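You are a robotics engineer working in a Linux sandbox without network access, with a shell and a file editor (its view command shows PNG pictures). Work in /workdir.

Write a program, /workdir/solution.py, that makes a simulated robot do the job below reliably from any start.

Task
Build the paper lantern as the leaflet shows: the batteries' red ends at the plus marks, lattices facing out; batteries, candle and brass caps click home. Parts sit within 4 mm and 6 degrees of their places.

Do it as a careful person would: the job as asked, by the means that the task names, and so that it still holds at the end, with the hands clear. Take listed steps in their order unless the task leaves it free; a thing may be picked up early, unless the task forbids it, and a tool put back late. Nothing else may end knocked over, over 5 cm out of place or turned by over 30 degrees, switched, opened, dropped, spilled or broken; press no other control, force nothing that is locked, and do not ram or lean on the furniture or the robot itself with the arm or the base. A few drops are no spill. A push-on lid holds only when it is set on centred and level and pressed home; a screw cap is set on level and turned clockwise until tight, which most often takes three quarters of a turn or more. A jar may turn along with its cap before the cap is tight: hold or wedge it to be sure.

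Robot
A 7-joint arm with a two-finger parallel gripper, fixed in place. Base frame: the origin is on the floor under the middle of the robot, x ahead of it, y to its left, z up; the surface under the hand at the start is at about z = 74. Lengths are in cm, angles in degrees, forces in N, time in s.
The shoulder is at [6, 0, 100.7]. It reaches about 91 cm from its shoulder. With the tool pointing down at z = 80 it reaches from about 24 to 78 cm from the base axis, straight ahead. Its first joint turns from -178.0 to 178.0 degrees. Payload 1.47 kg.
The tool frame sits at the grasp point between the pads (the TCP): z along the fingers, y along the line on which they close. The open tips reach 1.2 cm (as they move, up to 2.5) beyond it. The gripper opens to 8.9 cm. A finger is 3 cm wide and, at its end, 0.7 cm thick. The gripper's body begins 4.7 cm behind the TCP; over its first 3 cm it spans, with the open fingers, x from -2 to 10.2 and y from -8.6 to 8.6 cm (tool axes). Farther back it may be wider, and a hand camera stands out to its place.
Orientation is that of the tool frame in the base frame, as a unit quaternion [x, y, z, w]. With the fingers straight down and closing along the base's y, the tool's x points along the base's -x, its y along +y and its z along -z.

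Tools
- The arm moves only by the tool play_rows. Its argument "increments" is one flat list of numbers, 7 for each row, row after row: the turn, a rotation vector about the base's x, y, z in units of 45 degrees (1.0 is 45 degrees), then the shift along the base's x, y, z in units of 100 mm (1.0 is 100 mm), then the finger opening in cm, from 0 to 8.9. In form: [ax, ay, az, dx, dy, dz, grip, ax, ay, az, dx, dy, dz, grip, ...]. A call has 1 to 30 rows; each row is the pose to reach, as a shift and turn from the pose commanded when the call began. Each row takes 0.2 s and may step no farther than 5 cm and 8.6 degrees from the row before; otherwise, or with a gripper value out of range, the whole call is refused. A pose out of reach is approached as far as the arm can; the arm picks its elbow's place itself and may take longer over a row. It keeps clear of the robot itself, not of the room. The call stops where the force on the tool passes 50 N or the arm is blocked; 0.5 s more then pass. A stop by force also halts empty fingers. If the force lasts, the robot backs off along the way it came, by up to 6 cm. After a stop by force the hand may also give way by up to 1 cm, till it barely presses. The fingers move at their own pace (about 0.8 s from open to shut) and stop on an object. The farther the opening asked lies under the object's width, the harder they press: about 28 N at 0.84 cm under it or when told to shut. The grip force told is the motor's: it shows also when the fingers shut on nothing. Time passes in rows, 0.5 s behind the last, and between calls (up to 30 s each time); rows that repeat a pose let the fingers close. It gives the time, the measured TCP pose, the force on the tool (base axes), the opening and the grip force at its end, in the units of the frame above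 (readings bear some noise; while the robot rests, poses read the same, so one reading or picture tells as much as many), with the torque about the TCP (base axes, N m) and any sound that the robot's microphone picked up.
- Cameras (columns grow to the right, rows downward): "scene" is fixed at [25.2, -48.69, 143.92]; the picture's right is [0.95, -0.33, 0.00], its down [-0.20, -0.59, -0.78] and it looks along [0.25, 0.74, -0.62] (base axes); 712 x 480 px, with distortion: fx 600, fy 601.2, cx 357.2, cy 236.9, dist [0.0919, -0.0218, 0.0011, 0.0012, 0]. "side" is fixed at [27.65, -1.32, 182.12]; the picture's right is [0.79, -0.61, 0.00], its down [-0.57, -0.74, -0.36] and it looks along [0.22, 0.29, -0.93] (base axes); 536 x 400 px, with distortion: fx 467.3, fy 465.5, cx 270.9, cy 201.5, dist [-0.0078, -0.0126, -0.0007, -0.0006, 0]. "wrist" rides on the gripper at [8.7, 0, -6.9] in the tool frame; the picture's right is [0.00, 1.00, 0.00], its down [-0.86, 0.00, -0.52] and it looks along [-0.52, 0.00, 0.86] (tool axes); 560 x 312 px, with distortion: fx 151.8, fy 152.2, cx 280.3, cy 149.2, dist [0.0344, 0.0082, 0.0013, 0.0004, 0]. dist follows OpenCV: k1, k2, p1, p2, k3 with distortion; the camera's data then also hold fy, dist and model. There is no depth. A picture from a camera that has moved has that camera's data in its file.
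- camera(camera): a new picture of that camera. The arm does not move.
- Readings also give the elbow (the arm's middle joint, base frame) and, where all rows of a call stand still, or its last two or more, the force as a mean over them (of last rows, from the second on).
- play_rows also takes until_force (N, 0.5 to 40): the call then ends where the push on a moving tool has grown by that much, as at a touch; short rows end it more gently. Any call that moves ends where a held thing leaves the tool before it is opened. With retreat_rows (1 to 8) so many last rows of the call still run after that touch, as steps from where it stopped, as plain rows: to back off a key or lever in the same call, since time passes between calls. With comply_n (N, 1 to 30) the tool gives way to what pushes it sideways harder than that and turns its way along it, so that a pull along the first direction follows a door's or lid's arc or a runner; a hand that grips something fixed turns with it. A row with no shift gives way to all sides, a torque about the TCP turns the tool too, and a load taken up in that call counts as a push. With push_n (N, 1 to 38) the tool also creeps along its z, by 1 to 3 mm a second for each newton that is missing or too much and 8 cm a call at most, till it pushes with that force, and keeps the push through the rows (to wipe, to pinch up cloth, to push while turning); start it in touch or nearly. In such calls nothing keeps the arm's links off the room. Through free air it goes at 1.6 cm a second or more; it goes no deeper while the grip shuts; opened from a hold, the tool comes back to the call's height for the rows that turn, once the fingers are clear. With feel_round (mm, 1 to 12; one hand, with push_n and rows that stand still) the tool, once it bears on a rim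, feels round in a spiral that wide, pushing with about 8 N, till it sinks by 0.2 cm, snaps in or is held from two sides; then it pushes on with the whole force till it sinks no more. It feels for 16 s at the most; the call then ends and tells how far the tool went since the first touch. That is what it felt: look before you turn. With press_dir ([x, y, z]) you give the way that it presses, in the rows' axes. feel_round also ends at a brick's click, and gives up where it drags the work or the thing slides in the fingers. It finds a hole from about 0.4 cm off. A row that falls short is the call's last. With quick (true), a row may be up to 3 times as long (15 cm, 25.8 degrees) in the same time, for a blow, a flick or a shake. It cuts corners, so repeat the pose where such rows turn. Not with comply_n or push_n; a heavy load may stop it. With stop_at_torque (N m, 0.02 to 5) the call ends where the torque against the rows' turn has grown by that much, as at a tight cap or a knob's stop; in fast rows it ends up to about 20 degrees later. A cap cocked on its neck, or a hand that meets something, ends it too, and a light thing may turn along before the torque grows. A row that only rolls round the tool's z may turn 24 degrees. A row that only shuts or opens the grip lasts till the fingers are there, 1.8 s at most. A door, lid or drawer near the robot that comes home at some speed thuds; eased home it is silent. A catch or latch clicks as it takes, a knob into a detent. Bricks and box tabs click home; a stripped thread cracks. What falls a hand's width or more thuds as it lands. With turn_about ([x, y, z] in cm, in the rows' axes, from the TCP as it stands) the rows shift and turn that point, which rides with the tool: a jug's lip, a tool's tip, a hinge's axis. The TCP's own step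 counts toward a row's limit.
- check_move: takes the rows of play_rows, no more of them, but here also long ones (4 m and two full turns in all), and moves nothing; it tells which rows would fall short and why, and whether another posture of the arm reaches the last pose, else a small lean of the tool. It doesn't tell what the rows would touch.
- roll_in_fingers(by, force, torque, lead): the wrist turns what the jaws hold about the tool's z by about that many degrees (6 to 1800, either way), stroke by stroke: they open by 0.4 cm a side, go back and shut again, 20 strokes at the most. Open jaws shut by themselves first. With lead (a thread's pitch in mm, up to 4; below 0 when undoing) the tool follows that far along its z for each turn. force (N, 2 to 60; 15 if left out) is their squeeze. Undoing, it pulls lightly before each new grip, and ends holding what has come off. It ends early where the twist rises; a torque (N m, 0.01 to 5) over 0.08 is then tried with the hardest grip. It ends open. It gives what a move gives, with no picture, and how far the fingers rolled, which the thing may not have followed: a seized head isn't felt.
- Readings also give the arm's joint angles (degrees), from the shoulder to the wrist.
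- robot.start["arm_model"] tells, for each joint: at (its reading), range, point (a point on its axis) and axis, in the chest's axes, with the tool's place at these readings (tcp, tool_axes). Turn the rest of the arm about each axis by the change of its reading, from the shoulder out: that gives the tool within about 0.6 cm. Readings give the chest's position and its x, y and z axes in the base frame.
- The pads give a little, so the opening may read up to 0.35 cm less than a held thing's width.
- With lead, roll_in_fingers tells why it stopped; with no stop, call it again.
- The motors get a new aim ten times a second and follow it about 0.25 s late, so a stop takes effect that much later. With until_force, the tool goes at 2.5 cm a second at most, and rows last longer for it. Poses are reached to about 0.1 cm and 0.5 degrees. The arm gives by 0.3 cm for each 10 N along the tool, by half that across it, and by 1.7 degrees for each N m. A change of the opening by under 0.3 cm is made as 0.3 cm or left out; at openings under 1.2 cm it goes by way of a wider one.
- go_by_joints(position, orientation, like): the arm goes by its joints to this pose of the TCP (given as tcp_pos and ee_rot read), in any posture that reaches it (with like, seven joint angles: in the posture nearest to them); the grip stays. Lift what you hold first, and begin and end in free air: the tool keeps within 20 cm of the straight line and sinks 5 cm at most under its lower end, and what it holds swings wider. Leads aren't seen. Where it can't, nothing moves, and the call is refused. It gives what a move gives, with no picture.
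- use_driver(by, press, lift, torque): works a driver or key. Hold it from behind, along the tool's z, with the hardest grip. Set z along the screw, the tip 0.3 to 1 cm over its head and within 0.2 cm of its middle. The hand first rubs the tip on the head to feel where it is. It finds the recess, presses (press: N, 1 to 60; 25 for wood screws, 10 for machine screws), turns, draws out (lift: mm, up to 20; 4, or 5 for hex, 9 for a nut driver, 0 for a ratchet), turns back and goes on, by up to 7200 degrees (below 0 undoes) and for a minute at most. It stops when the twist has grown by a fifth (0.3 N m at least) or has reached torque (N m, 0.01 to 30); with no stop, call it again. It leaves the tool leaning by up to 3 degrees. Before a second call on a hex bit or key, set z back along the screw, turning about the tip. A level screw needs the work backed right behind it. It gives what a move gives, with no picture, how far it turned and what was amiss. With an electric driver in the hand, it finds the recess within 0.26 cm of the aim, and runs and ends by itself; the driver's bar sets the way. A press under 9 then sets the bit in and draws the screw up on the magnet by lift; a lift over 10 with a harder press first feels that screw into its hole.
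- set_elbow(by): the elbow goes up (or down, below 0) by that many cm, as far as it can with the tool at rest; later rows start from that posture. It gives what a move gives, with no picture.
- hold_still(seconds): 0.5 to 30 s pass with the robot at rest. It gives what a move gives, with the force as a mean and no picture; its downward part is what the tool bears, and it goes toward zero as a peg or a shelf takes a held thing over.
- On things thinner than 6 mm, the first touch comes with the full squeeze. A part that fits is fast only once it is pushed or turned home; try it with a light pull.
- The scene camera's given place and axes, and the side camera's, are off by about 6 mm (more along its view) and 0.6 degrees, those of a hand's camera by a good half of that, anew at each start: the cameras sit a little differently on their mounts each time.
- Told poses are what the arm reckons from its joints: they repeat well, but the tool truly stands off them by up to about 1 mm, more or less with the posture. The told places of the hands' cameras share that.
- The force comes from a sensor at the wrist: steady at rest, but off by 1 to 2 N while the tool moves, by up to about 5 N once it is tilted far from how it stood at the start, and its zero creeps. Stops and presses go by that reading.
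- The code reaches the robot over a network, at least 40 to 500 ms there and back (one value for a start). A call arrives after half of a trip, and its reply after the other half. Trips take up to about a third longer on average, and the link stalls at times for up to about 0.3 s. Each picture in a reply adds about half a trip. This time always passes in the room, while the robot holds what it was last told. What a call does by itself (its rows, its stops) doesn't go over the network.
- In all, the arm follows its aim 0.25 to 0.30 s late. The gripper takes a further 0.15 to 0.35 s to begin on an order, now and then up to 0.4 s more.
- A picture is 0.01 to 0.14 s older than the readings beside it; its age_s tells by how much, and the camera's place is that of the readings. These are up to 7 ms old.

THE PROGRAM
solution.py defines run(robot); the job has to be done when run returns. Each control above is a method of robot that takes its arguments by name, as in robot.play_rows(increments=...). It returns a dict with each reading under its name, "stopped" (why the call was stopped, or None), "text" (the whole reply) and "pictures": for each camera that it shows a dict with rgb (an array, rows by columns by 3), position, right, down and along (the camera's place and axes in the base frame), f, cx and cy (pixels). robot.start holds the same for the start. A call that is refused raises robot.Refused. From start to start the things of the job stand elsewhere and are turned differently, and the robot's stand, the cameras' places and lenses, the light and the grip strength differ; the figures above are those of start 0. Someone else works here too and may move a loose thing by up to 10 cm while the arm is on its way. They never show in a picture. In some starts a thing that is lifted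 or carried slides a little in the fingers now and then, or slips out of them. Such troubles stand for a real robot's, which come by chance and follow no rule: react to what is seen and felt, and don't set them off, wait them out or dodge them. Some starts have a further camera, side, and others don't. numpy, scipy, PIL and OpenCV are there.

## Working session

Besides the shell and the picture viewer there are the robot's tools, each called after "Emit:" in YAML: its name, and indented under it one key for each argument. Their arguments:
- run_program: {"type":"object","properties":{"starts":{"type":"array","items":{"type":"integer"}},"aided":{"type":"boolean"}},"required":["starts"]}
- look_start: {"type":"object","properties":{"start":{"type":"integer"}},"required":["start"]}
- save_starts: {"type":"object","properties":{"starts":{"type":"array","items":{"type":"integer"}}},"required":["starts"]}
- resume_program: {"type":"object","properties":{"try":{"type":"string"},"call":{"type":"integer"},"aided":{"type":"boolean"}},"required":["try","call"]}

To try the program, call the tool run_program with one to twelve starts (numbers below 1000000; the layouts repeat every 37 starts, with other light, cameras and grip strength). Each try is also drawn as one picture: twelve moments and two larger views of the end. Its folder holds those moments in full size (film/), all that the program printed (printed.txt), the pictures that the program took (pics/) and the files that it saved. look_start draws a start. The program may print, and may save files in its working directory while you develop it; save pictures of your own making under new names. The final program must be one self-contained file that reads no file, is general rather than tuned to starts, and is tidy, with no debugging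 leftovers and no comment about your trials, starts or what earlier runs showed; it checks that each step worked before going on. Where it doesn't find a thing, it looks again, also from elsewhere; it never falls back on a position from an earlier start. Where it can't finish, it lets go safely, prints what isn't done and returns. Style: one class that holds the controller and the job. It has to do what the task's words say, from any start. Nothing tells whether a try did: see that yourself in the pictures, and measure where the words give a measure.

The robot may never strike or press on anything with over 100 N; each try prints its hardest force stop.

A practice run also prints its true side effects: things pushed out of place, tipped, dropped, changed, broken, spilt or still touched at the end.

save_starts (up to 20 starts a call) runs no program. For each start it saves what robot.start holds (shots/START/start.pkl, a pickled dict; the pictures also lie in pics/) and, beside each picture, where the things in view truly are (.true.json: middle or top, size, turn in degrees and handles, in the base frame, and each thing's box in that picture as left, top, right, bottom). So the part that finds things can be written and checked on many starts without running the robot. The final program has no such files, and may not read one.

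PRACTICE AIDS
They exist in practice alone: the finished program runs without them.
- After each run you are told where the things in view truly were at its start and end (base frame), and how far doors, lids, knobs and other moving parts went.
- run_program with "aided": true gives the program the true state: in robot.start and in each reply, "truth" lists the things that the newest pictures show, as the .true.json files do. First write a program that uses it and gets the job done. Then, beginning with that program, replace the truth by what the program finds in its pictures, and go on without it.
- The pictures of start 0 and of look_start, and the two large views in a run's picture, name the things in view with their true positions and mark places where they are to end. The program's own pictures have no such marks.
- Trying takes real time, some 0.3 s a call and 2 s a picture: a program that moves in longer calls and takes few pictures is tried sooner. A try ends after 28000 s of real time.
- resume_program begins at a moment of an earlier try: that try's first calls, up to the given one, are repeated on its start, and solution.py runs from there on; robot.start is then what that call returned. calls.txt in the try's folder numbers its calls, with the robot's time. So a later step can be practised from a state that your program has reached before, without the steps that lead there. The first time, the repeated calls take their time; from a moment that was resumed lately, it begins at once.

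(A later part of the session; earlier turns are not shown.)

```bash
cd /workdir && cat src/e_plan.py
```

```text
# ---------------------------------------------------------------- reach and room

SHOULDER = np.array([6, 0, 100.7])
UPPER_ARM, FOREARM, WRIST_OFFSET, WRIST_RADIUS, HAND_LENGTH = 29.8, 35.1, 7.6, 7.0, 24.7


def dot(a, b):
    return (a * b).sum(-1)


def tilt_of(T):
    """How far the fingers are from pointing straight down."""
    return np.degrees(np.arccos(np.clip(-T[..., 2, 2], -1, 1)))


def wrist_of(T):
    """Where the forearm ends, counted from the shoulder."""
    along = T[..., :3, 2]
    out = T[..., :3, 3] - HAND_LENGTH * along - SHOULDER
    return out - WRIST_OFFSET * unit(out - dot(out, along)[..., None] * along)


def strain(T):
    """How awkward tool poses are for the arm with its elbow up and its wrist bent down; infinite if it can't."""
    along, wrist = T[..., :3, 2], wrist_of(T)
    span, level = np.linalg.norm(wrist, axis=-1), np.hypot(wrist[..., 0], wrist[..., 1])
    bend = np.arccos(np.clip((FOREARM ** 2 + span ** 2 - UPPER_ARM ** 2) / (2 * FOREARM * span), -1, 1))
    dip = (np.arctan2(-wrist[..., 2], level) + bend + np.radians(12.75))[..., None]
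    radial = unit(wrist * (1, 1, 0))
    forearm = np.cos(dip) * radial - np.sin(dip) * Z
    hinge = unit(np.cross(forearm, along))
    twist, flex, roll = (np.degrees(np.arccos(np.clip(dot(a, b), -1, 1)))
                         for a, b in ((hinge, np.cross(Z, radial)), (forearm, along), (-hinge, T[..., :3, 1])))
    cost = roll / 250 + ramp(roll, 120, 160) + ramp(span, 60, 64) + ramp(flex, 30, 14) + 1.5 * ramp(twist, 45, 85)
    possible = (span < 64) & (level > 14) & (flex > 14) & (flex < 160) & (twist < 85) & (roll < 160)
    return np.where(possible, cost, np.inf)


def lean_cost(tilt):
    """The price of working with the fingers that far from upright."""
    return np.where(tilt < 62, tilt / 30 + 2 * ramp(tilt, 42, 62), np.inf)


def to_polar(T):
    """Azimuth, radius and height about the arm's axis, the fingers' swing (two numbers) and their twist."""
    offset = T[:3, 3] - SHOULDER
    local = turn(Z, -bearing(offset)) @ T
    swing = unit(np.cross(-Z, local[:3, 2])) * tilt_of(T)
    upright = nudge(np.r_[0, 0, 0, -swing]) @ local
    return np.r_[bearing(offset), np.hypot(*offset[:2]), T[2, 3], swing[:2], bearing(upright[:3, 0])]


def from_polar(p):
    return shift(*SHOULDER[:2]) @ turn(Z, p[0]) @ nudge(np.r_[p[1], 0, p[2], p[3], p[4], 0]) @ hand_pose((0, 0, 0), p[5])


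def polar_leg(a, b, step=4.0, turn_step=7.5):
    """The poses after a, up to b, on the way round the arm's axis."""
    d = b - a
    length = np.linalg.norm([np.radians(d[0]) * max(a[1], b[1]), d[1], d[2]])
    angle = np.hypot(abs(d[0] + d[5]) + abs(d[0]) * tilt_of(from_polar(b)) / 60, np.hypot(d[3], d[4]))
    count = int(max(length / step, angle / turn_step)) + 1
    return [from_polar(a + d * k / count) for k in range(1, count + 1)]


def straight_leg(A, B, step, turn_step=7.5):
    length, angle = apart(A, B)
    count = int(max(length / step, angle / turn_step)) + 1
    return [blend(A, B, k / count) for k in range(1, count + 1)]


def raised(p, height):
    """A polar pose taken up to a height and drawn in as far as the arm's reach asks."""
    q = np.r_[p[:2], max(p[2], height), p[3:]]
    for inward in np.arange(0, 30, 1.5):
        trial = q - (0, inward, 0, 0, 0, 0)
        if np.isfinite(strain(from_polar(trial * (1, 1, 1, 1, 1, 0)))):
            return trial
    return q


def room_of(things, slack=0.0):
    """The things as obstacles: points on all their edges, and their larger solids. The hand may cut slack off its berth."""
    points, bodies = [np.zeros((1, 3))], []
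    for item in things:
        for body in getattr(item.model, "room", item.model.solids):
            points.append(apply(item.pose, body.skin))
            if body.radius > 1.4:
                bodies.append(placed(item.pose, body))
    return SimpleNamespace(points=np.vstack(points), bodies=bodies, slack=slack)


def hand_load(opening, model=None, grip=None):
    """What moves with the tool, as solids, their place on the tool and the extra berth that they need."""
    solids = hand_solids(opening)
    load = [(solids[:4], np.eye(4), 0.0), (solids[4:] + HAND_CAMERA, np.eye(4), 0.4)]
    return load + ([(model.solids, grip, 0.0)] if model is not None else [])


def gap(T, load, room, enough=2.0):
    """About how far the load at a tool pose stays from the table and the obstacles."""
    least = enough
    if tilt_of(T) > 25:
        least = min(least, np.linalg.norm(room.points - SHOULDER - wrist_of(T), axis=1).min() - WRIST_RADIUS)
    for solids, place, berth in load:
        frame, berth = T @ place, berth - room.slack
        skin = apply(frame, np.vstack([body.skin for body in solids]))
        low, high = skin.min(0) - least - berth, skin.max(0) + least + berth
        least = min(least, skin[:, 2].min() - TABLE - berth)
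        points = apply(inverse(frame), room.points[((room.points > low) & (room.points < high)).all(1)])
        for body in solids if len(points) else ():
            near = points[dot(points - body.middle, points - body.middle) < (body.radius + least + berth) ** 2]
            if len(near):
                least = min(least, -depth_in(body, near).max() - berth)
        for body in room.bodies:
            if (body.middle > low - body.radius).all() and (body.middle < high + body.radius).all():
                least = min(least, -depth_in(body, skin).max() - berth)
        if least < 0:
            break
    return least


def route(start, goal, load, room):
    """Rows between two polar poses, over whatever stands between them; None if there is no way."""
    ends = np.array([gap(from_polar(p), load, room) - 0.1 for p in (start, goal)])
    for berth, at_ends in ((1.2, np.minimum(ends, 1.0)), (0.6, np.minimum(ends, 0.1))):
        for height in np.r_[0, np.arange(min(start[2], goal[2]) + 3, 122, 3)]:
            vias = [start, raised(start, height), raised(goal, height), goal]
            legs = [leg for leg in zip(vias, vias[1:], (at_ends[0], berth, at_ends[1])) if np.abs(leg[0] - leg[1]).max() > 1e-3]
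            if all(gap(T, load, room) >= need for a, b, need in legs for T in polar_leg(a, b, 2.0)):
                return [T for a, b, _ in legs for T in polar_leg(a, b) + [from_polar(b)]] or [from_polar(goal)]
    return None


OUTLOOKS = spots(range(-135, 136, 15), (-15, 0, 15, 30, 45, 60), (0, -25, 25))
OUTLOOK_TURNS = np.array([hand_pose((0, 0, 0), heading, pitch) for heading, pitch, _ in OUTLOOKS])
OUTLOOK_SIGHTS = np.array([SIGHT * np.cos(a) + Y * np.sin(a) for a in np.radians(OUTLOOKS[:, 2])])


def vantage(point, distance, current, load, things, twist=None, earlier=()):
    """A tool pose from which the camera has a good look at a point, from another side than the earlier views."""
    room = room_of(things)
    screens = [(item.model.solids, item.pose) for item in things
               if np.linalg.norm(middle_of(item) - point) > 2 and item.model.radius > 4]
    turns = turn(Z, bearing(point - SHOULDER)) @ OUTLOOK_TURNS
    sights = np.einsum("nij,nj->ni", turns[:, :3, :3], OUTLOOK_SIGHTS)
    costs = np.abs(OUTLOOKS[:, 1]) / 50 + np.abs(OUTLOOKS[:, 2]) / 150 + ramp(sights[:, 2], -0.75, -0.5)
    if twist is None:
        costs += np.arccos(np.clip((np.einsum("nij,ij->n", turns[:, :3, :3], current[:3, :3]) - 1) / 2, -1, 1)) / 2.5
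    else:
        costs += np.abs(OUTLOOKS[:, 0] - twist) / 30
    for view in earlier:
        alike = sights @ unit(point - view.told[:3, 3])
        costs += 2.5 * ramp(alike, 0.74, 0.97) + 3 * ramp(alike, 0.97, 0.995)
    extras = np.array([0, 3, 7, 12, 18])
    poses = np.repeat(turns[:, None], len(extras), 1)
    poses[..., :3, 3] = point - (distance + extras)[:, None] * sights[:, None] - (turns[:, :3, :3] @ CAMERA_PLACE)[:, None]
    costs, poses, best = (costs[:, None] + extras / 6 + strain(poses)).ravel(), poses.reshape(-1, 4, 4), (np.inf, None)
    for k in np.argsort(costs)[:600]:
        if costs[k] < best[0] and gap(poses[k], load, room) > 1.5:
            hidden = hidden_from(apply(poses[k], CAMERA_PLACE), point + spots([-1, 1], [-1, 1], [0.5]), screens).mean()
            best = min(best, (costs[k] + 3 * hidden, poses[k]), key=lambda choice: choice[0])
    return best[1]


# ---------------------------------------------------------------- grasps

LEAST_GAP = 0.1
RELEASE = 0.7
HOVER = 3.0
PAD_PLACES = np.array([(aside, short) for aside in (0, -0.6, 0.6, -1.1, 1.1, -1.9, 1.9, -3, 3)
                       for short in (0, 0.15, 0.35, 0.6, 0.8, 1.4)])


def hand_axes(item, manner):
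    """The turns of the tool, in a thing's frame, in which it may be taken in this manner."""
    up = item.pose[2, :3]
    standing = manner.axes is None and abs(up[2]) > 0.85
    if manner.axes is None:
        first = 0 if standing else bearing(np.cross(up, Z))
        slants = {manner.slant, -manner.slant}
        axes = [(turn(Z, first + angle) @ turn(Y, slant))[:3, 0] for slant in slants for angle in range(0, 360, 45 if slant else 15)]
    else:
        axes = [side * axis for axis in manner.axes for side in (1, -1)]
    for axis in axes:
        start = unit(up - (up @ axis) * axis) if manner.slant or abs(axis[2]) > 0.9 else unit(Z - axis[2] * axis)
        for pitch in np.arange(0, 360, 7.5 if abs(up @ axis) < 0.72 else 360):
            along = -turn(axis, pitch)[:3, :3] @ start
            if up @ along < (-0.8 if standing else -0.42) and abs(up @ axis) < 0.72:
                yield np.c_[np.cross(axis, along), axis, along]


def distrust(item, tools):
    """The price of tool poses like those at which the thing has given trouble."""
    return sum(3 * ramp(np.linalg.norm((tools - T)[..., :3, :] * (8, 8, 8, 1), axis=(-2, -1)), 6, 2) for T in item.shunned)


def pick_options(item, held=None):
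    """The grasps that the arm can reach: tool poses in the thing's frame, their manners and their costs."""
    if held:
        return inverse(held.grip)[None], [held.manner], np.zeros(1)
    floor = max(TABLE, apply(item.pose, item.model.corners)[:, 2].min() - 0.4)
    grasps, manners, costs = [], [], []
    for manner in WAYS[item.model.name]:
        tip = tip_reach(manner.width)
        fingers = np.vstack([body.corners for body in hand_solids(manner.width)[:2]])
        aside, short = PAD_PLACES[PAD_PLACES[:, 1] < manner.depth + 0.25].T
        on_pad = np.c_[aside, 0 * aside, tip - manner.depth + short]
        for R in hand_axes(item, manner):
            contacts = ((manner.contacts - manner.anchor) @ R)[None] + on_pad[:, None]
            held = ((np.abs(contacts[..., 0]) < 1.36) & (contacts[..., 2] < tip - 0.17) & (contacts[..., 2] > tip - 3)).sum(1)
            places = manner.anchor - on_pad @ R.T
            lowest = apply(item.pose, places)[:, 2] + (fingers @ (item.pose[2, :3] @ R)).min()
            for k in np.flatnonzero((held >= manner.least) & (lowest > floor + LEAST_GAP)):
                grasps.append(pose(R, places[k]))
                manners.append(manner)
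                costs.append(manner.cost + 0.45 * abs(aside[k]) + 1.5 * short[k] + manner.least / held[k])
    grasps = np.array(grasps).reshape(-1, 4, 4)
    tools = item.pose @ grasps
    strains = [strain(T) for T in (tools, tools @ shift(z=-6), moved(tools, (lift_of(item) + 1.5) * Z))]
    costs = costs + lean_cost(tilt_of(tools)) + np.max(strains, axis=0) + distrust(item, tools)
    keep = np.flatnonzero(np.isfinite(costs))
    return grasps[keep], [manners[k] for k in keep], costs[keep]


def lift_of(item):
    return LIFT.get(item.model.name, 2.2)


def standoff(item, tool):
    """The pose from which the open fingers go straight to a grasp."""
    top = apply(inverse(tool) @ item.pose, item.model.corners)[:, 2].min()
    return tool @ shift(z=-np.clip(3.7 - top, 3, 7))


def straightened(grip, manner):
    """How a part lies in the tool's frame once the pads have closed on it."""
    if manner.slant:
        return grip
    closing = grip[1, :3]
    axes = [unit(closing * (1, 1, 0))] if manner.axes is None else [s * axis for axis in manner.axes for s in (1, -1)]
    axis = grip[:3, :3] @ max(axes, key=lambda other: other @ closing)
    anchor = apply(grip, manner.anchor)
    return shift(anchor[0], 0, anchor[2]) @ turn(np.cross(axis, Y), angle_between(axis, Y)) @ shift(*-anchor) @ grip


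def least_gap(poses, room):
    least = 0.6
    for T, opening in poses:
        if least >= LEAST_GAP:
            least = min(least, gap(T, hand_load(opening), room, least))
    return least


def pick_gap(item, tool, width, room):
    """The room that the hand has for a pick, and how far it should open."""
    closed = least_gap([(tool, width), (moved(tool, lift_of(item) * Z), width)], room)
    if closed < LEAST_GAP or gap(tool, [(HAND_BODY + HAND_CAMERA, np.eye(4), 0)], room_of([item])) < LEAST_GAP:
        return 0, width
    before = standoff(item, tool)
    for opening in (width + 1.8, width + 1.2, width + 0.7):
        least = min(closed, least_gap([(blend(tool, before, share), opening) for share in (0, 0.4, 1)], room))
        if least >= min(closed, 0.3) - 0.03:
            break
    return least, opening


def place_gap(tool, width, rise, room):
    return least_gap([(tool, width)] + [(moved(tool, share * rise * Z), width + RELEASE) for share in (0, 0.5, 1)], room)


def cheapest(item, grasps, manners, totals, placing, room, held):
    """Goes through a table of costs (grasp by goal) and yields the plans that have room, the best first.

    placing(g, k) gives the rest of a plan, or None.
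    """
    picks, waiting = {}, []
    order = np.argsort(totals, axis=None)[:np.isfinite(totals).sum()]
    for g, k in zip(*np.unravel_index(order[:20000], totals.shape)):
        while waiting and waiting[0].cost <= totals[g, k] + 0.15:
            yield waiting.pop(0)
        if g not in picks:
            picks[g] = (1, None) if held else pick_gap(item, item.pose @ grasps[g], manners[g].width, room)
        plan = placing(g, k) if picks[g][0] >= LEAST_GAP else None
        if plan is not None:
            plan.grasp, plan.manner, plan.opening = grasps[g], manners[g], picks[g][1]
            plan.cost = totals[g, k] + 3 * sum(max(0.0, 0.25 - left) for left in (picks[g][0], plan.gap))
            waiting = sorted(waiting + [plan], key=lambda other: other.cost)
    yield from waiting


def seat_plans(item, seats, plinth, room, held=None):
    """Plans that take a thing straight to one of the seats."""
    grasps, manners, costs = pick_options(item, held)
    exact = [k for k in np.argsort(costs) if not manners[k].cost][:2000]
    grasps, manners, costs = grasps[exact], [manners[k] for k in exact], costs[exact]
    goals = [(seat, seat.pose @ turn(Z, k * 360 / item.model.twins)) for seat in seats for k in range(item.model.twins)]
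    places = np.array([plinth.pose @ T for _, T in goals])[None] @ grasps[:, None]
    rise, gaps = seats[0].entry + HOVER, {}
    totals, upright = np.full(places.shape[:2], np.inf), tilt_of(places) < 55
    tools = places[upright]
    totals[upright] = 2 * lean_cost(tilt_of(tools)) + np.maximum(strain(tools), strain(moved(tools, rise * Z))) + distrust(item, tools)

    def placing(g, k):
        key = tuple(np.round(places[g, k, :3].ravel(), 2))
        if key not in gaps:
            gaps[key] = place_gap(places[g, k], manners[g].width, rise, room) if len(gaps) < 1500 else 0
        if gaps[key] >= LEAST_GAP:
            return SimpleNamespace(place=places[g, k], rise=rise, gap=gaps[key], seat=goals[k][0], goal=goals[k][1])

    return cheapest(item, grasps, manners, totals + costs[:, None], placing, room, held)


def free_spots(item, things, table):
    """Level places on the table or a mat with room round them for the thing, the handiest first."""
    others = [other for other in things if other is not item]
    points = np.vstack([apply(other.pose, body.skin) for other in others
                        for body in getattr(other.model, "room", other.model.solids)])
    tree, tall = cKDTree(points[:, :2]), cKDTree(points[points[:, 2] > 80, :2])
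    grid = spots(np.arange(0, 75, 2), np.arange(-60, 75, 2), [0])
    grid[:, 2] = ground_height(grid, [other for other in others if is_mat(other)])
    radius = np.linalg.norm(grid[:, :2] - SHOULDER[:2], axis=1)
    inland = np.array([cv2.pointPolygonTest(table, tuple(p), True) - 1 for p in grid[:, :2]])
    clear = np.minimum(tree.query(grid[:, :2])[0], inland) * (inland > item.model.radius)
    for other in others:
        for body in getattr(other.model, "room", other.model.solids[:0 if is_mat(other) else None]):
            clear[depth_in(body, apply(inverse(other.pose), grid + 0.5 * Z)) > 0] = -1
    cost = (np.abs(radius - 45) / 10 - np.minimum(clear - item.model.radius, 4) / 2
            - np.minimum(tall.query(grid[:, :2])[0], 16) / 8
            + np.linalg.norm(grid - middle_of(item), axis=1) / (25 if item.model in PANELS else 80))
    chosen = []
    for k in np.argsort(cost):
        if clear[k] > min(item.model.radius, 3) + 0.8 and 30 < radius[k] < 66 and all(np.linalg.norm(grid[k] - spot) > 5 for spot in chosen):
            chosen.append(grid[k])
    return np.array(chosen[:10]).reshape(-1, 3)


def spot_plans(item, up, places, room, held=None):
    """Plans that set a thing down at one of the places, with this axis of it up.

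    Without an axis it is laid on its side, its top away from the robot.
    """
    grasps, manners, costs = pick_options(item, held)
    model, on_side = item.model, up is None
    ups = unit(-grasps[:, :3, 2] * (1, 1, 0)) if on_side else np.tile(up, (len(grasps), 1))
    tilts = np.degrees(np.arccos(np.clip(-dot(ups, grasps[:, :3, 2]), -1, 1)))
    leans = np.minimum(np.array([0, 0.5, 1]) * RIGHTS_ITSELF.get(model.name, 0) * (on_side or not up[0]), tilts[:, None])
    totals = costs[:, None] + 1.2 * lean_cost(tilts[:, None] - leans) + leans / 30
    stands = np.array([flat(*place, heading) for place in places for heading in range(0, 360, 30)]).reshape(-1, 4, 4)
    dislike, outward = np.arange(len(stands)) // 12 * 0.15, unit((stands[:, :3, 3] - SHOULDER) * (1, 1, 0))
    taken = cKDTree(room.points[:, :2])

    def placing(g, k):
        u = grasps[g, :3, :3].T @ ups[g]
        hinge = unit(np.cross(u, -Z) + 1e-6 * Y)
        tool = hand_pose((0, 0, 0), 0) @ turn(hinge, tilts[g] - leans[g, k])
        part = tool @ inverse(grasps[g])
        tool = moved(tool, -np.r_[apply(part, model.middle)[:2], apply(part, model.corners)[:, 2].min()])
        if gap(moved(tool, TABLE * Z), hand_load(manners[g].width + RELEASE), room_of([])) < LEAST_GAP:
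            return None
        lie = tool @ turn(hinge, leans[g, k]) @ inverse(grasps[g])
        lies = stands @ moved(lie, -np.r_[apply(lie, model.middle)[:2], apply(lie, model.corners)[:, 2].min()])
        cost = np.maximum(strain(stands @ tool), strain(moved(stands @ tool, HOVER * Z))) + distrust(item, stands @ tool) + dislike
        cost -= dot(lies[:, :3, 2], outward) * (on_side and model is not BATTERY)
        free = (s for s in np.argsort(cost)[:np.isfinite(cost).sum()]
                if taken.query(apply(lies[s], model.points[::4])[:, :2])[0].min() > 0.8)
        for s in itertools.islice(free, 20):
            left = place_gap(stands[s] @ tool, manners[g].width, HOVER, room)
            if left >= LEAST_GAP:
                dislike[s] += 1
                dislike[s // 12 * 12:][:12] += 0.4
                return SimpleNamespace(place=stands[s] @ tool, rise=HOVER, gap=left, seat=None, goal=lies[s])

    return cheapest(item, grasps, manners, totals, placing, room, held)


def best_plan(item, seats, plinth, things, table, held=None, slack=0.0):
    """The best plan for a part: straight to a seat, or else to a place where it can be taken better.

    Without seats, any free place will do. A fallen post is first stood up, to show which way its grooves face.
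    """
    model, room = item.model, room_of([other for other in things if other is not item], slack)
    fallen = model is POST and (held.origin if held else item.pose)[2, 2] < 0.9
    direct = next(seat_plans(item, seats, plinth, room, held), None) if seats and not fallen else None
    if model is POST and item.carrier is not None or direct is not None and direct.cost < 6 + 3 * item.moves:
        return direct
    places = free_spots(item, things, table)

    def outlook(plan, up):
        """What it will cost to go on from where a plan leaves the part."""
        there = thing(model, plan.goal)
        after = next(seat_plans(there, seats, plinth, room), None) if up is not None or model is not POST else None
        if after is None and up is None and model is not BATTERY:
            after = next(spot_plans(there, Z, places, room), None)
            return 8 + after.cost if after else 31
        return after.cost if after else 30

    choices = [(direct.cost, direct)] if direct else []
    for up in RESTS.get(model.name, [Z]):
        for plan in itertools.islice(spot_plans(item, up, places, room, held), 6 if seats else 1):
            ahead = outlook(plan, up) if seats else 0
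            if ahead < 30 or item.moves < 5:
                choices.append((1 + 0.3 * plan.cost + ahead + 3 * (up is None) * item.moves * (model is not BATTERY), plan))
            if ahead < 4 + 11 * (up is None and model is not BATTERY):
                break
        if choices and min(cost for cost, _ in choices) < 7:
            break
    return min(choices, key=lambda choice: choice[0])[1] if choices else None
```

```bash
cd /workdir && cat src/d_find.py src/c_fit.py
```

```text
# ---------------------------------------------------------------- finding things

MAP_SCALE = 3
ROUGH, LOOSE, RESTING = (0.7, 0.7, 0.4, 10, 10, 15), (0.4, 0.4, 0.3, 5, 5, 6), (0.4, 0.4, 0.02, 0.4, 0.4, 6)
FLAT, IN_RACK = (2, 2, 0.05, 0.2, 0.2, 5), (0.3, 0.3, 0.04, 1.5, 1.5, 2)
NUMBERS = itertools.count()


def thing(model, T, carrier=None):
    """Something on the table; one that sits in a carrier (a mat or the plinth) moves with it."""
    return SimpleNamespace(number=next(NUMBERS), model=model, pose=T, carrier=carrier,
                           lost=False, views=[], shunned=[], failures=0, moves=0)


def middle_of(item):
    return apply(item.pose, item.model.middle)


def is_mat(item):
    return item.model.name in RACKED


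def twin_near(model, T, reference):
    """The pose among those that look the same which is nearest to the reference."""
    R = T[:3, :3].T @ reference[:3, :3]
    roll = np.degrees(np.arctan2(R[1, 0] - R[0, 1], R[0, 0] + R[1, 1]))
    step = 360 / model.twins
    return T @ turn(Z, roll if model.twins == ROUND else step * round(roll / step))


def misfit(model, A, B):
    """How far any corner of a model is from one pose to the other."""
    return np.linalg.norm(apply(twin_near(model, A, B), model.corners) - apply(B, model.corners), axis=1).max()


def is_large(model):
    return model.radius > 11


def on_table(model, T):
    """A large thing's pose, made level and put down on the table."""
    return flat(*T[:2, 3], TABLE - model.corners[:, 2].min(), bearing(T[:3, 0]))


def overlap(a, b):
    """Whether two things take up the same room."""
    cores = [(apply(inverse(q.pose) @ p.pose, np.vstack([group for _, group in p.model.colours])), q)
             for p, q in ((a, b), (b, a))]
    return any(depth_in(body, points).max() > -0.1 for points, q in cores for body in q.model.solids)


def ground_height(points, things):
    """The height of the table, mat or plinth under each point."""
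    points = np.atleast_2d(points)
    height = np.full(len(points), TABLE)
    for item in things:
        if is_mat(item) or item.model is PLINTH:
            local = apply(inverse(item.pose), np.c_[points[:, :2], np.full(len(points), item.pose[2, 3] - 0.4)])
            height = np.where(depth_in(item.model.solids[0], local) > 0, np.maximum(height, item.pose[2, 3]), height)
    return height


def uncovered(view, others):
    """A mask of the pixels that show neither the hand nor a known thing other than a mat."""
    mask = np.ones(view.smooth.shape[:2], np.uint8)
    screens = [(hand_solids(view.opening), view.tool)] + [(o.model.solids, o.pose) for o in others if not is_mat(o)]
    for solids, T in screens:
        to_camera = inverse(camera_of(view)) @ T
        for body in solids:
            local = apply(to_camera, body.skin)
            local = local[local[:, 2] > 0.5]
            if len(local) > 2:
                cv2.fillConvexPoly(mask, cv2.convexHull(np.round(to_pixels(view, local)).astype(np.int32)), 0)
    return cv2.erode(mask, np.ones((3, 3))).astype(np.float32)


def map_points(centre, half, height):
    steps = np.arange(-half, half, 1 / MAP_SCALE)
    x, y = np.meshgrid(centre[0] + steps, centre[1] + steps)
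    return np.dstack([x, y, np.broadcast_to(height, x.shape)])


def overhead(views, points, names, others):
    """Maps of some materials at a grid of points, drawn from all views that show them."""
    maps = {name: np.full(points.shape[:2], 0.002, np.float32) for name in names}
    weight = np.full(points.shape[:2], 0.01, np.float32)
    for view in views:
        local = apply(inverse(camera_of(view)), points).astype(np.float32)
        pixels = to_pixels(view, local)
        trust = in_frame(view, pixels) * sample(uncovered(view, others), pixels) * 900 / (local ** 2).sum(2)
        weight += trust
        for name in names:
            maps[name] += trust * sample(view.materials[name], pixels) / 255
    return {name: maps[name] / weight for name in names}


def table_outline(views, centre, half):
    """The corners of the table top, as far as the views show it."""
    points = map_points(centre, half, TABLE)
    maps = overhead(views, points, ("table", "pale"), [])
    top = cv2.morphologyEx((maps["table"] + maps["pale"] > 0.6).astype(np.uint8), cv2.MORPH_OPEN, np.ones((4, 4)))
    count, labels, stats, _ = cv2.connectedComponentsWithStats(top)
    if count < 2:
        return None
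    found = points[labels == 1 + stats[1:, cv2.CC_STAT_AREA].argmax()]
    return cv2.convexHull(found[:, :2].astype(np.float32))


def proposals(model, views, others, table, centre, half, count):
    """The places and turns on the table where the views look most like the model's plan."""
    points = map_points(centre, half, TABLE)
    ground = ground_height(points.reshape(-1, 3), others).reshape(points.shape[:2])
    points[..., 2] = (TABLE if is_large(model) else ground) + model.plan_z
    names = {material for material, *_ in model.plan}
    maps = overhead(views, points, names, [other for other in others if "wood" in names or other.model is not PLINTH])
    top = np.zeros(points.shape[:2], np.uint8)
    cv2.fillConvexPoly(top, np.round((table - points[0, 0, :2]) * MAP_SCALE).astype(np.int32), 1)
    in_reach = np.linalg.norm(points[..., :2] - SHOULDER[:2], axis=2) < 88
    possible = cv2.dilate(top, np.ones((7, 7))) * (ground == TABLE if is_large(model) else in_reach)
    maps = {name: values * possible for name, values in maps.items()}
    size = max(np.hypot(np.abs(xs).max(), np.abs(ys).max()) for _, xs, ys, _ in model.plan)
    steps = np.arange(-np.ceil(size * MAP_SCALE), np.ceil(size * MAP_SCALE) + 1) / MAP_SCALE
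    grid = np.dstack(np.meshgrid(steps, steps, 0))
    best, best_yaw = np.full(top.shape, -1.0), np.zeros(top.shape)
    whole = 360 if model in (BATTERY, LEAFLET) else 180
    for yaw in np.linspace(0, whole, int(whole * min(size, 10) / 50) + 1, endpoint=False):
        x, y, _ = apply(turn(Z, -yaw), grid).transpose(2, 0, 1)
        kernels = dict.fromkeys(maps, 0)
        for material, xs, ys, weight in model.plan:
            inside = (x >= xs[0]) & (x <= xs[1]) & (y >= ys[0]) & (y <= ys[1])
            kernels[material] = kernels[material] + weight * inside / inside.sum()
        score = sum(cv2.filter2D(maps[name], -1, kernels[name], borderType=cv2.BORDER_CONSTANT) for name in maps)
        best_yaw[score > best] = yaw
        best = np.maximum(best, score)
    found = []
    while len(found) < count and best.max() > 0.3:
        at = np.unravel_index(best.argmax(), best.shape)
        found.append(flat(*points[at][:2], points[at][2] - model.plan_z, best_yaw[at]))
        best[np.linalg.norm(points[..., :2] - points[at][:2], axis=2) < max(1.5, min(size / 2.5, 8))] = -1
    return found


def judged(result, views, others):
    """Adds to a fit how well its colours agree, and its worth as a whole."""
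    result.views, result.colour = views, colour_match(result.model, result.pose, views, others)
    result.worth = result.score * (0.25 + 0.75 * result.colour)
    return result


def heights_above(points, others):
    """How far each point lies above the table or whatever else is under it."""
    under = np.full(len(points), TABLE)
    for body in [placed(other.pose, body) for other in others for body in other.model.solids]:
        if np.linalg.norm((points - body.middle)[:, :2], axis=1).min() < body.radius:
            up = np.where(np.abs(body.planes[:, 2]) < 1e-9, 1e-9, body.planes[:, 2])
            z = -(points[:, :2] @ body.planes[:, :2].T + body.planes[:, 3]) / up
            top, bottom = np.where(up > 0, z, np.inf).min(1), np.where(up < 0, z, -np.inf).max(1)
            under = np.where((top > bottom) & (top < points[:, 2] + 0.35), np.maximum(under, top), under)
    return points[:, 2] - under


def settled(model, T, others):
    """The pose to which a thing sinks and tips if it is let go just there."""
    middle = apply(T, model.middle)
    points = apply(T, np.vstack([model.points, model.corners]))
    tips = spots(np.arange(-8, 8.1, 0.5), np.arange(-8, 8.1, 0.5), [0])
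    drops = (heights_above(points, others) + np.radians(tips) @ np.cross(points - middle, Z).T).min(1)
    k = np.argmax(drops - 1e-3 * np.abs(tips).sum(1))
    return shift(*(middle - drops[k] * Z)) @ nudge(np.r_[0, 0, 0, tips[k]]) @ shift(*-middle) @ T


def agreement(model, T, view, others):
    """How well one view shows a model's edges at this very pose."""
    return fit(model, T, [view], [0.01] * 6, others, (1.5,)).score


def fit_level(model, T, views, spread, others, reaches=(4, 3, 2, 1.5)):
    """A judged fit; the spread is given for the base's axes through the model's middle."""
    return judged(fit(model, T, views, spread, others, reaches, shift(*apply(T, model.middle))), views, others)


def best_of(results):
    return max(results, key=lambda result: result.worth)


def locate(model, T, views, others):
    """Measures a loose thing: the fit is shaken out of false minima, then set on what carries it."""
    best = fit_level(model, T, views, LOOSE, others)
    for _ in range(3):
        sight = unit(apply(best.pose, model.middle) - camera_of(views[-1])[:3, 3])
        rival = best_of(fit_level(model, moved(best.pose, by * axis), views, LOOSE, others)
                        for axis in (*best.pose[:3, :3].T, sight) for by in (-0.9, -0.45, 0.45, 0.9))
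        best, gain = best_of([best, rival]), rival.worth - best.worth
        if gain < 0.03:
            break
    resting = best_of(fit_level(model, settled(model, moved(best.pose, -by * sight), others), views, RESTING, others)
                      for by in (0, 0.6))
    resting = fit_level(model, settled(model, resting.pose, others), views, RESTING, others)
    return resting if resting.worth > 0.88 * best.worth else best


def rolled_right(result, others):
    """The fit of a post with its grooves turned the way that accounts for the most edges."""
    rivals = [fit_level(POST, result.pose @ turn(Z, roll), result.views, RESTING, others) for roll in range(0, 360, 90)]
    return max(rivals, key=lambda rival: (rival.score - 0.4) * rival.seen)


def identify(model, plan, views, others):
    """The best fit among all the ways in which the model may rest under a plan's pose."""
    spread, reaches = (FLAT, (8, 6, 4, 3, 2)) if is_large(model) else (ROUGH, (5, 3, 2))
    tried = sorted((fit_level(model, plan @ lie, views, spread, others, reaches) for lie in model.lies), key=lambda r: -r.worth)
    best = best_of(fit_level(model, result.pose, views, spread, others, (3, 2, 1.5, 1.5)) for result in tried[:3])
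    return best if is_large(model) else locate(model, best.pose, views, others)


def convincing(result):
    """Whether a fit shows enough of the model, and that well enough, to be the thing itself."""
    least = 0.2 if is_large(result.model) else 0.3 if result.model in (CAP, CANDLE) else 0.44
    return result.worth > least and result.colour > 0.35 and result.seen > 18 * min(result.model.radius, 6)


def search(model, views, others, table, centre, half, wanted):
    """Up to so many things of one model that the views show and that are not among the others."""
    found = []
    for plan in proposals(model, views, others, table, centre, half, wanted + 3):
        near = sorted(views, key=lambda view: -len(visible_edges(view, model, plan @ model.lies[0], others))
                      / np.linalg.norm(camera_of(view)[:3, 3] - plan[:3, 3]))[:3]
        found.append(identify(model, plan, near, others))
    chosen = []
    for result in sorted(filter(convincing, found), key=lambda r: -r.worth):
        if not any(overlap(result, other) for other in chosen + list(others) if other.model is model):
            chosen.append(result)
    return chosen[:wanted]


def plan_under(item, others):
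    """The pose of the plan that belongs to a resting thing."""
    middle = middle_of(item)
    lengthwise = item.pose[:3, 2 if item.model.twins == ROUND or item.model is POST else 0]
    return flat(*middle[:2], ground_height(middle, others)[0], bearing(lengthwise))


# ---------------------------------------------------------------- pictures

def ramp(value, none, full):
    return np.clip((value - none) / (full - none), 0, 1)


def materials(rgb):
    """How much each pixel looks like each material, whatever the light and the camera's cast."""
    log = np.log(cv2.GaussianBlur(rgb, (0, 0), 0.7) + 8)
    red, yellow, light = log[..., 0] - log[..., 1], log[..., 1] - log[..., 2], log.mean(2)
    upper = np.s_[:len(rgb) * 55 // 100:2, ::2]
    bright, tint = light[upper] > np.percentile(light[upper], 90) - 0.6, (red + yellow)[upper]
    grey, board = bright & (tint < 0.62), bright & (tint > 0.8)
    white = [np.clip(np.median(c[upper][grey]), usual - 0.05, usual + 0.05) if grey.sum() > 300 else usual
             for c, usual in ((red, 0.18), (yellow, 0.23))]
    red, yellow = red - white[0], yellow - white[1]
    light = light - np.median(light[upper][board if board.sum() > 300 else bright])
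    tint, woody = red + yellow, red - 0.75 * yellow - 0.06 * light
    return dict(
        grey=ramp(tint, 0.38, 0.22) * ramp(light, -1.2, -0.8), pale=ramp(tint, 0.38, 0.22) * ramp(light, -0.4, -0.2),
        table=ramp(tint, 0.3, 0.4) * ramp(woody, 0.1, 0.06) * ramp(light, -0.6, -0.4),
        wood=ramp(woody, 0.05, 0.1) * ramp(woody, 0.5, 0.4) * ramp(red, 0.1, 0.2),
        timber=ramp(red, 0.1, 0.25) * ramp(light, 0.1, -0.2),
        red=ramp(red - yellow, 0.3, 0.5), pink=ramp(red - yellow, 0.22, 0.45),
        dark=ramp(tint, 0.15, 0) * ramp(light, 0, -0.2),
        brass=ramp(yellow - red, 0.2, 0.4), flame=ramp(yellow - red, 0.08, 0.2) * ramp(yellow, 0.15, 0.3),
        cream=ramp(yellow, 0.02, 0.06) * ramp(yellow, 0.26, 0.18) * ramp(red, 0.15, 0.09) * ramp(light, 0, 0.3))


def make_view(picture, tool, opening):
    """A picture of the hand's camera, with all that is needed to measure in it."""
    axes = np.c_[picture["right"], picture["down"], picture["along"]]
    rgb = np.asarray(picture["rgb"])[..., :3].astype(np.float32)
    return SimpleNamespace(
        smooth=cv2.GaussianBlur(rgb, (0, 0), 0.5), tool=tool, opening=opening,
        materials={name: np.uint8(255 * share) for name, share in materials(rgb).items()},
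        told=pose(Rotation.from_matrix(axes).as_matrix(), picture["position"]), fix=np.eye(4),
        focal=np.array([picture["f"], picture.get("fy", picture["f"])], float),
        centre=np.array([picture["cx"], picture["cy"]], float),
        dist=np.array(picture.get("dist", np.zeros(5)), float), size=np.array(rgb.shape[1::-1]))


def camera_of(view):
    return view.told @ view.fix


def to_pixels(view, local):
    """Pixels of points given in the camera's frame; points out of sight go far outside."""
    depth = np.maximum(local[..., 2], 1e-3)
    x, y = local[..., 0] / depth, local[..., 1] / depth
    k1, k2, p1, p2, k3 = view.dist
    r2 = x * x + y * y
    limit = 1.5 * ((view.size / 2 / view.focal) ** 2).sum()
    near = np.minimum(r2, limit)
    gain = 1 + near * (k1 + near * (k2 + near * k3))
    inside = r2 < limit
    u = x * gain + inside * (2 * p1 * x * y + p2 * (r2 + 2 * x * x))
    v = y * gain + inside * (p1 * (r2 + 2 * y * y) + 2 * p2 * x * y)
    return np.clip(np.stack([u, v], -1) * view.focal + view.centre, -3000, 3000)


def project(view, points):
    return to_pixels(view, apply(inverse(camera_of(view)), points))


def in_frame(view, pixels, margin=2):
    return ((pixels > margin) & (pixels < view.size - 1 - margin)).all(-1)


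def sample(image, pixels):
    grid = np.ascontiguousarray(pixels, np.float32)
    table = grid.reshape(-1, grid.shape[-2], 2)
    values = cv2.remap(image, table, None, cv2.INTER_LINEAR, borderMode=cv2.BORDER_REPLICATE)
    return values.reshape(grid.shape[:-1] + image.shape[2:])


def hidden_from(eye, points, screens):
    """Which points lie behind any of the screens, given as (solids, pose)."""
    hidden = np.zeros(len(points), bool)
    ends = points + 0.25 * unit(eye - points)
    for solids, T in screens:
        back = inverse(T)
        hidden |= blocked(solids, apply(back, eye), apply(back, ends), 0.06)
    return hidden


def screens_for(view, model, T, others):
    """The hand and those of the other things that may stand between the camera and a model."""
    eye = camera_of(view)[:3, 3]
    to = apply(T, model.middle) - eye
    screens = [(hand_solids(view.opening), view.tool)]
    for other in others:
        at = apply(other.pose, other.model.middle) - eye
        share = np.clip(at @ to / (to @ to), 0, 1)
        if np.linalg.norm(at - share * to) < other.model.radius + model.radius:
            screens.append((other.model.solids, other.pose))
    return screens


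def visible_edges(view, model, T, others=()):
    """The numbers of the model's edge points that the view should show."""
    camera = camera_of(view)[:3, 3]
    eye = apply(inverse(T), camera)
    look = unit(eye - model.points)
    f1, f2 = (look * model.n1).sum(1), (look * model.n2).sum(1)
    shown = np.flatnonzero((f1 * f2 < 0) | (model.sharp & (f1 > 0.08) & (f2 > 0.08)))
    shown = shown[in_frame(view, project(view, apply(T, model.points[shown])), 4)]
    if len(shown):
        shown = shown[~blocked(model.solids, eye, model.points[shown] + 0.05 * look[shown], -0.01)]
        shown = shown[~hidden_from(camera, apply(T, model.points[shown]), screens_for(view, model, T, others))]
    return shown


CONTRAST = np.array([[0.3, 0.5, 0.2], [0.9, -0.9, 0], [0.3, 0.4, -0.7]], np.float32).T


def edge_search(view, pixels, along, reach):
    """Offsets across each expected edge to the likeliest real edge, and that edge's strength."""
    across = along[:, ::-1] * (1, -1)
    offsets = np.arange(-np.ceil(reach) - 1, np.ceil(reach) + 1.01, 0.5)
    line = pixels[:, None] + offsets[None, :, None] * across[:, None]
    profile = sum(sample(view.smooth, line + k * along[:, None]) for k in (-1, 0, 1)) / 3
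    profile = 6 * profile / np.sqrt(profile.mean(1, keepdims=True) + 15) @ CONTRAST
    slope = np.linalg.norm(profile[:, 2:] - profile[:, :-2], axis=2)
    before, at, after = slope[:, :-2], slope[:, 1:-1], slope[:, 2:]
    offsets = offsets[2:-2]
    merit = ((at >= before) & (at > after)) * at / (at + 4) * np.exp(-0.5 * (offsets / (0.7 * reach)) ** 2)
    rows, best = np.arange(len(pixels)), merit.argmax(1)
    before, at, after = before[rows, best], at[rows, best], after[rows, best]
    fine = 0.25 * (before - after) / np.minimum(before - 2 * at + after, -1e-6)
    return offsets[best] + np.clip(fine, -0.25, 0.25), np.where(merit[rows, best] > 0, at, 0), across


def edge_terms(view, model, T, shown, pivot, reach):
    """Per edge point: its miss in pixels, its length, its clearness and how part and camera move it."""
    to_camera = inverse(camera_of(view))
    world = apply(T, model.points[shown])
    local = apply(to_camera, world)
    around = to_pixels(view, local[:, None] + 0.01 * np.eye(4, 3))
    pixels, lens = around[:, 3], (around[:, :3] - around[:, 3:]) / 0.01
    step = np.einsum("nji,nj->ni", lens, model.steps[shown] @ (to_camera @ T)[:3, :3].T)
    miss, strength, across = edge_search(view, pixels, unit(step), reach)
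    pull = np.einsum("ni,nji->nj", across, lens)
    own = pull @ (to_camera @ pivot)[:3, :3]
    slopes = np.c_[own, np.radians(np.cross(apply(inverse(pivot), world), own)),
                   -pull, -np.radians(np.cross(local, pull))]
    return miss, np.minimum(np.linalg.norm(step, axis=1), 5), strength ** 2 / (strength ** 2 + 9), slopes


def fit(model, T, views, spread, others=(), reaches=(6, 4, 3, 2, 1.5, 1.5), pivot=None, camera_spread=None):
    """Moves a model until its edges lie on those in the views.

    spread says how far the pose may be off along and about the axes of the pivot.
    With camera_spread, the correction of the views' common camera is found too.
    """
    free = 6 if camera_spread is None else 12
    prior = np.diag(1 / np.r_[spread, camera_spread if free == 12 else []] ** 2)
    pivot = T if pivot is None else pivot
    on_pivot, total, chosen = inverse(pivot) @ T, np.zeros(free), None
    for count, reach in enumerate(reaches):
        if count % 3 == 0:
            chosen = [(view, shown) for view in views for shown in [visible_edges(view, model, T, others)] if len(shown)]
        if not chosen:
            return SimpleNamespace(model=model, pose=T, score=0.0, seen=0.0, error=np.asarray(spread, float))
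        miss, length, clear, J = map(np.concatenate, zip(
            *(edge_terms(view, model, T, shown, pivot, reach) for view, shown in chosen)))
        J, change = J[:, :free], np.zeros(free)
        for _ in range(4):
            weight = length * clear / (1 + ((miss - J @ change) / (0.3 * reach)) ** 2) ** 2 / reach ** 2
            normal = J.T @ (weight[:, None] * J) + prior
            change = np.linalg.solve(normal, J.T @ (weight * miss) - prior @ total)
        total += change
        pivot = pivot @ nudge(change[:6])
        T = pivot @ on_pivot
        if free == 12:
            fix = views[0].fix @ nudge(change[6:])
            for view in views:
                view.fix = fix
    agree = clear * np.exp(-0.5 * ((miss - J @ change) / 0.6) ** 2)
    return SimpleNamespace(model=model, pose=T, score=(length * agree).sum() / length.sum(), seen=length.sum(),
                           error=np.sqrt(np.diag(np.linalg.inv(normal)))[:6])


def colour_match(model, T, views, others=()):
    """How well the views show the model's colours at this pose, from 0 to 1."""
    points = apply(T, np.vstack([group for _, group in model.colours]))
    owner = np.repeat(np.arange(len(model.colours)), [len(group) for _, group in model.colours])
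    total, weight = np.full(len(model.colours), 0.004), np.full(len(model.colours), 0.01)
    for view in views:
        eye, pixels = camera_of(view)[:3, 3], project(view, points)
        shown = in_frame(view, pixels) & ~hidden_from(eye, points, screens_for(view, model, T, others))
        trust = shown * (20 / np.linalg.norm(points - eye, axis=1)) ** 2
        for k, (material, _) in enumerate(model.colours):
            total[k] += trust[owner == k] @ sample(view.materials[material], pixels[owner == k]) / 255
            weight[k] += trust[owner == k].sum()
    return (total / weight).mean()
```

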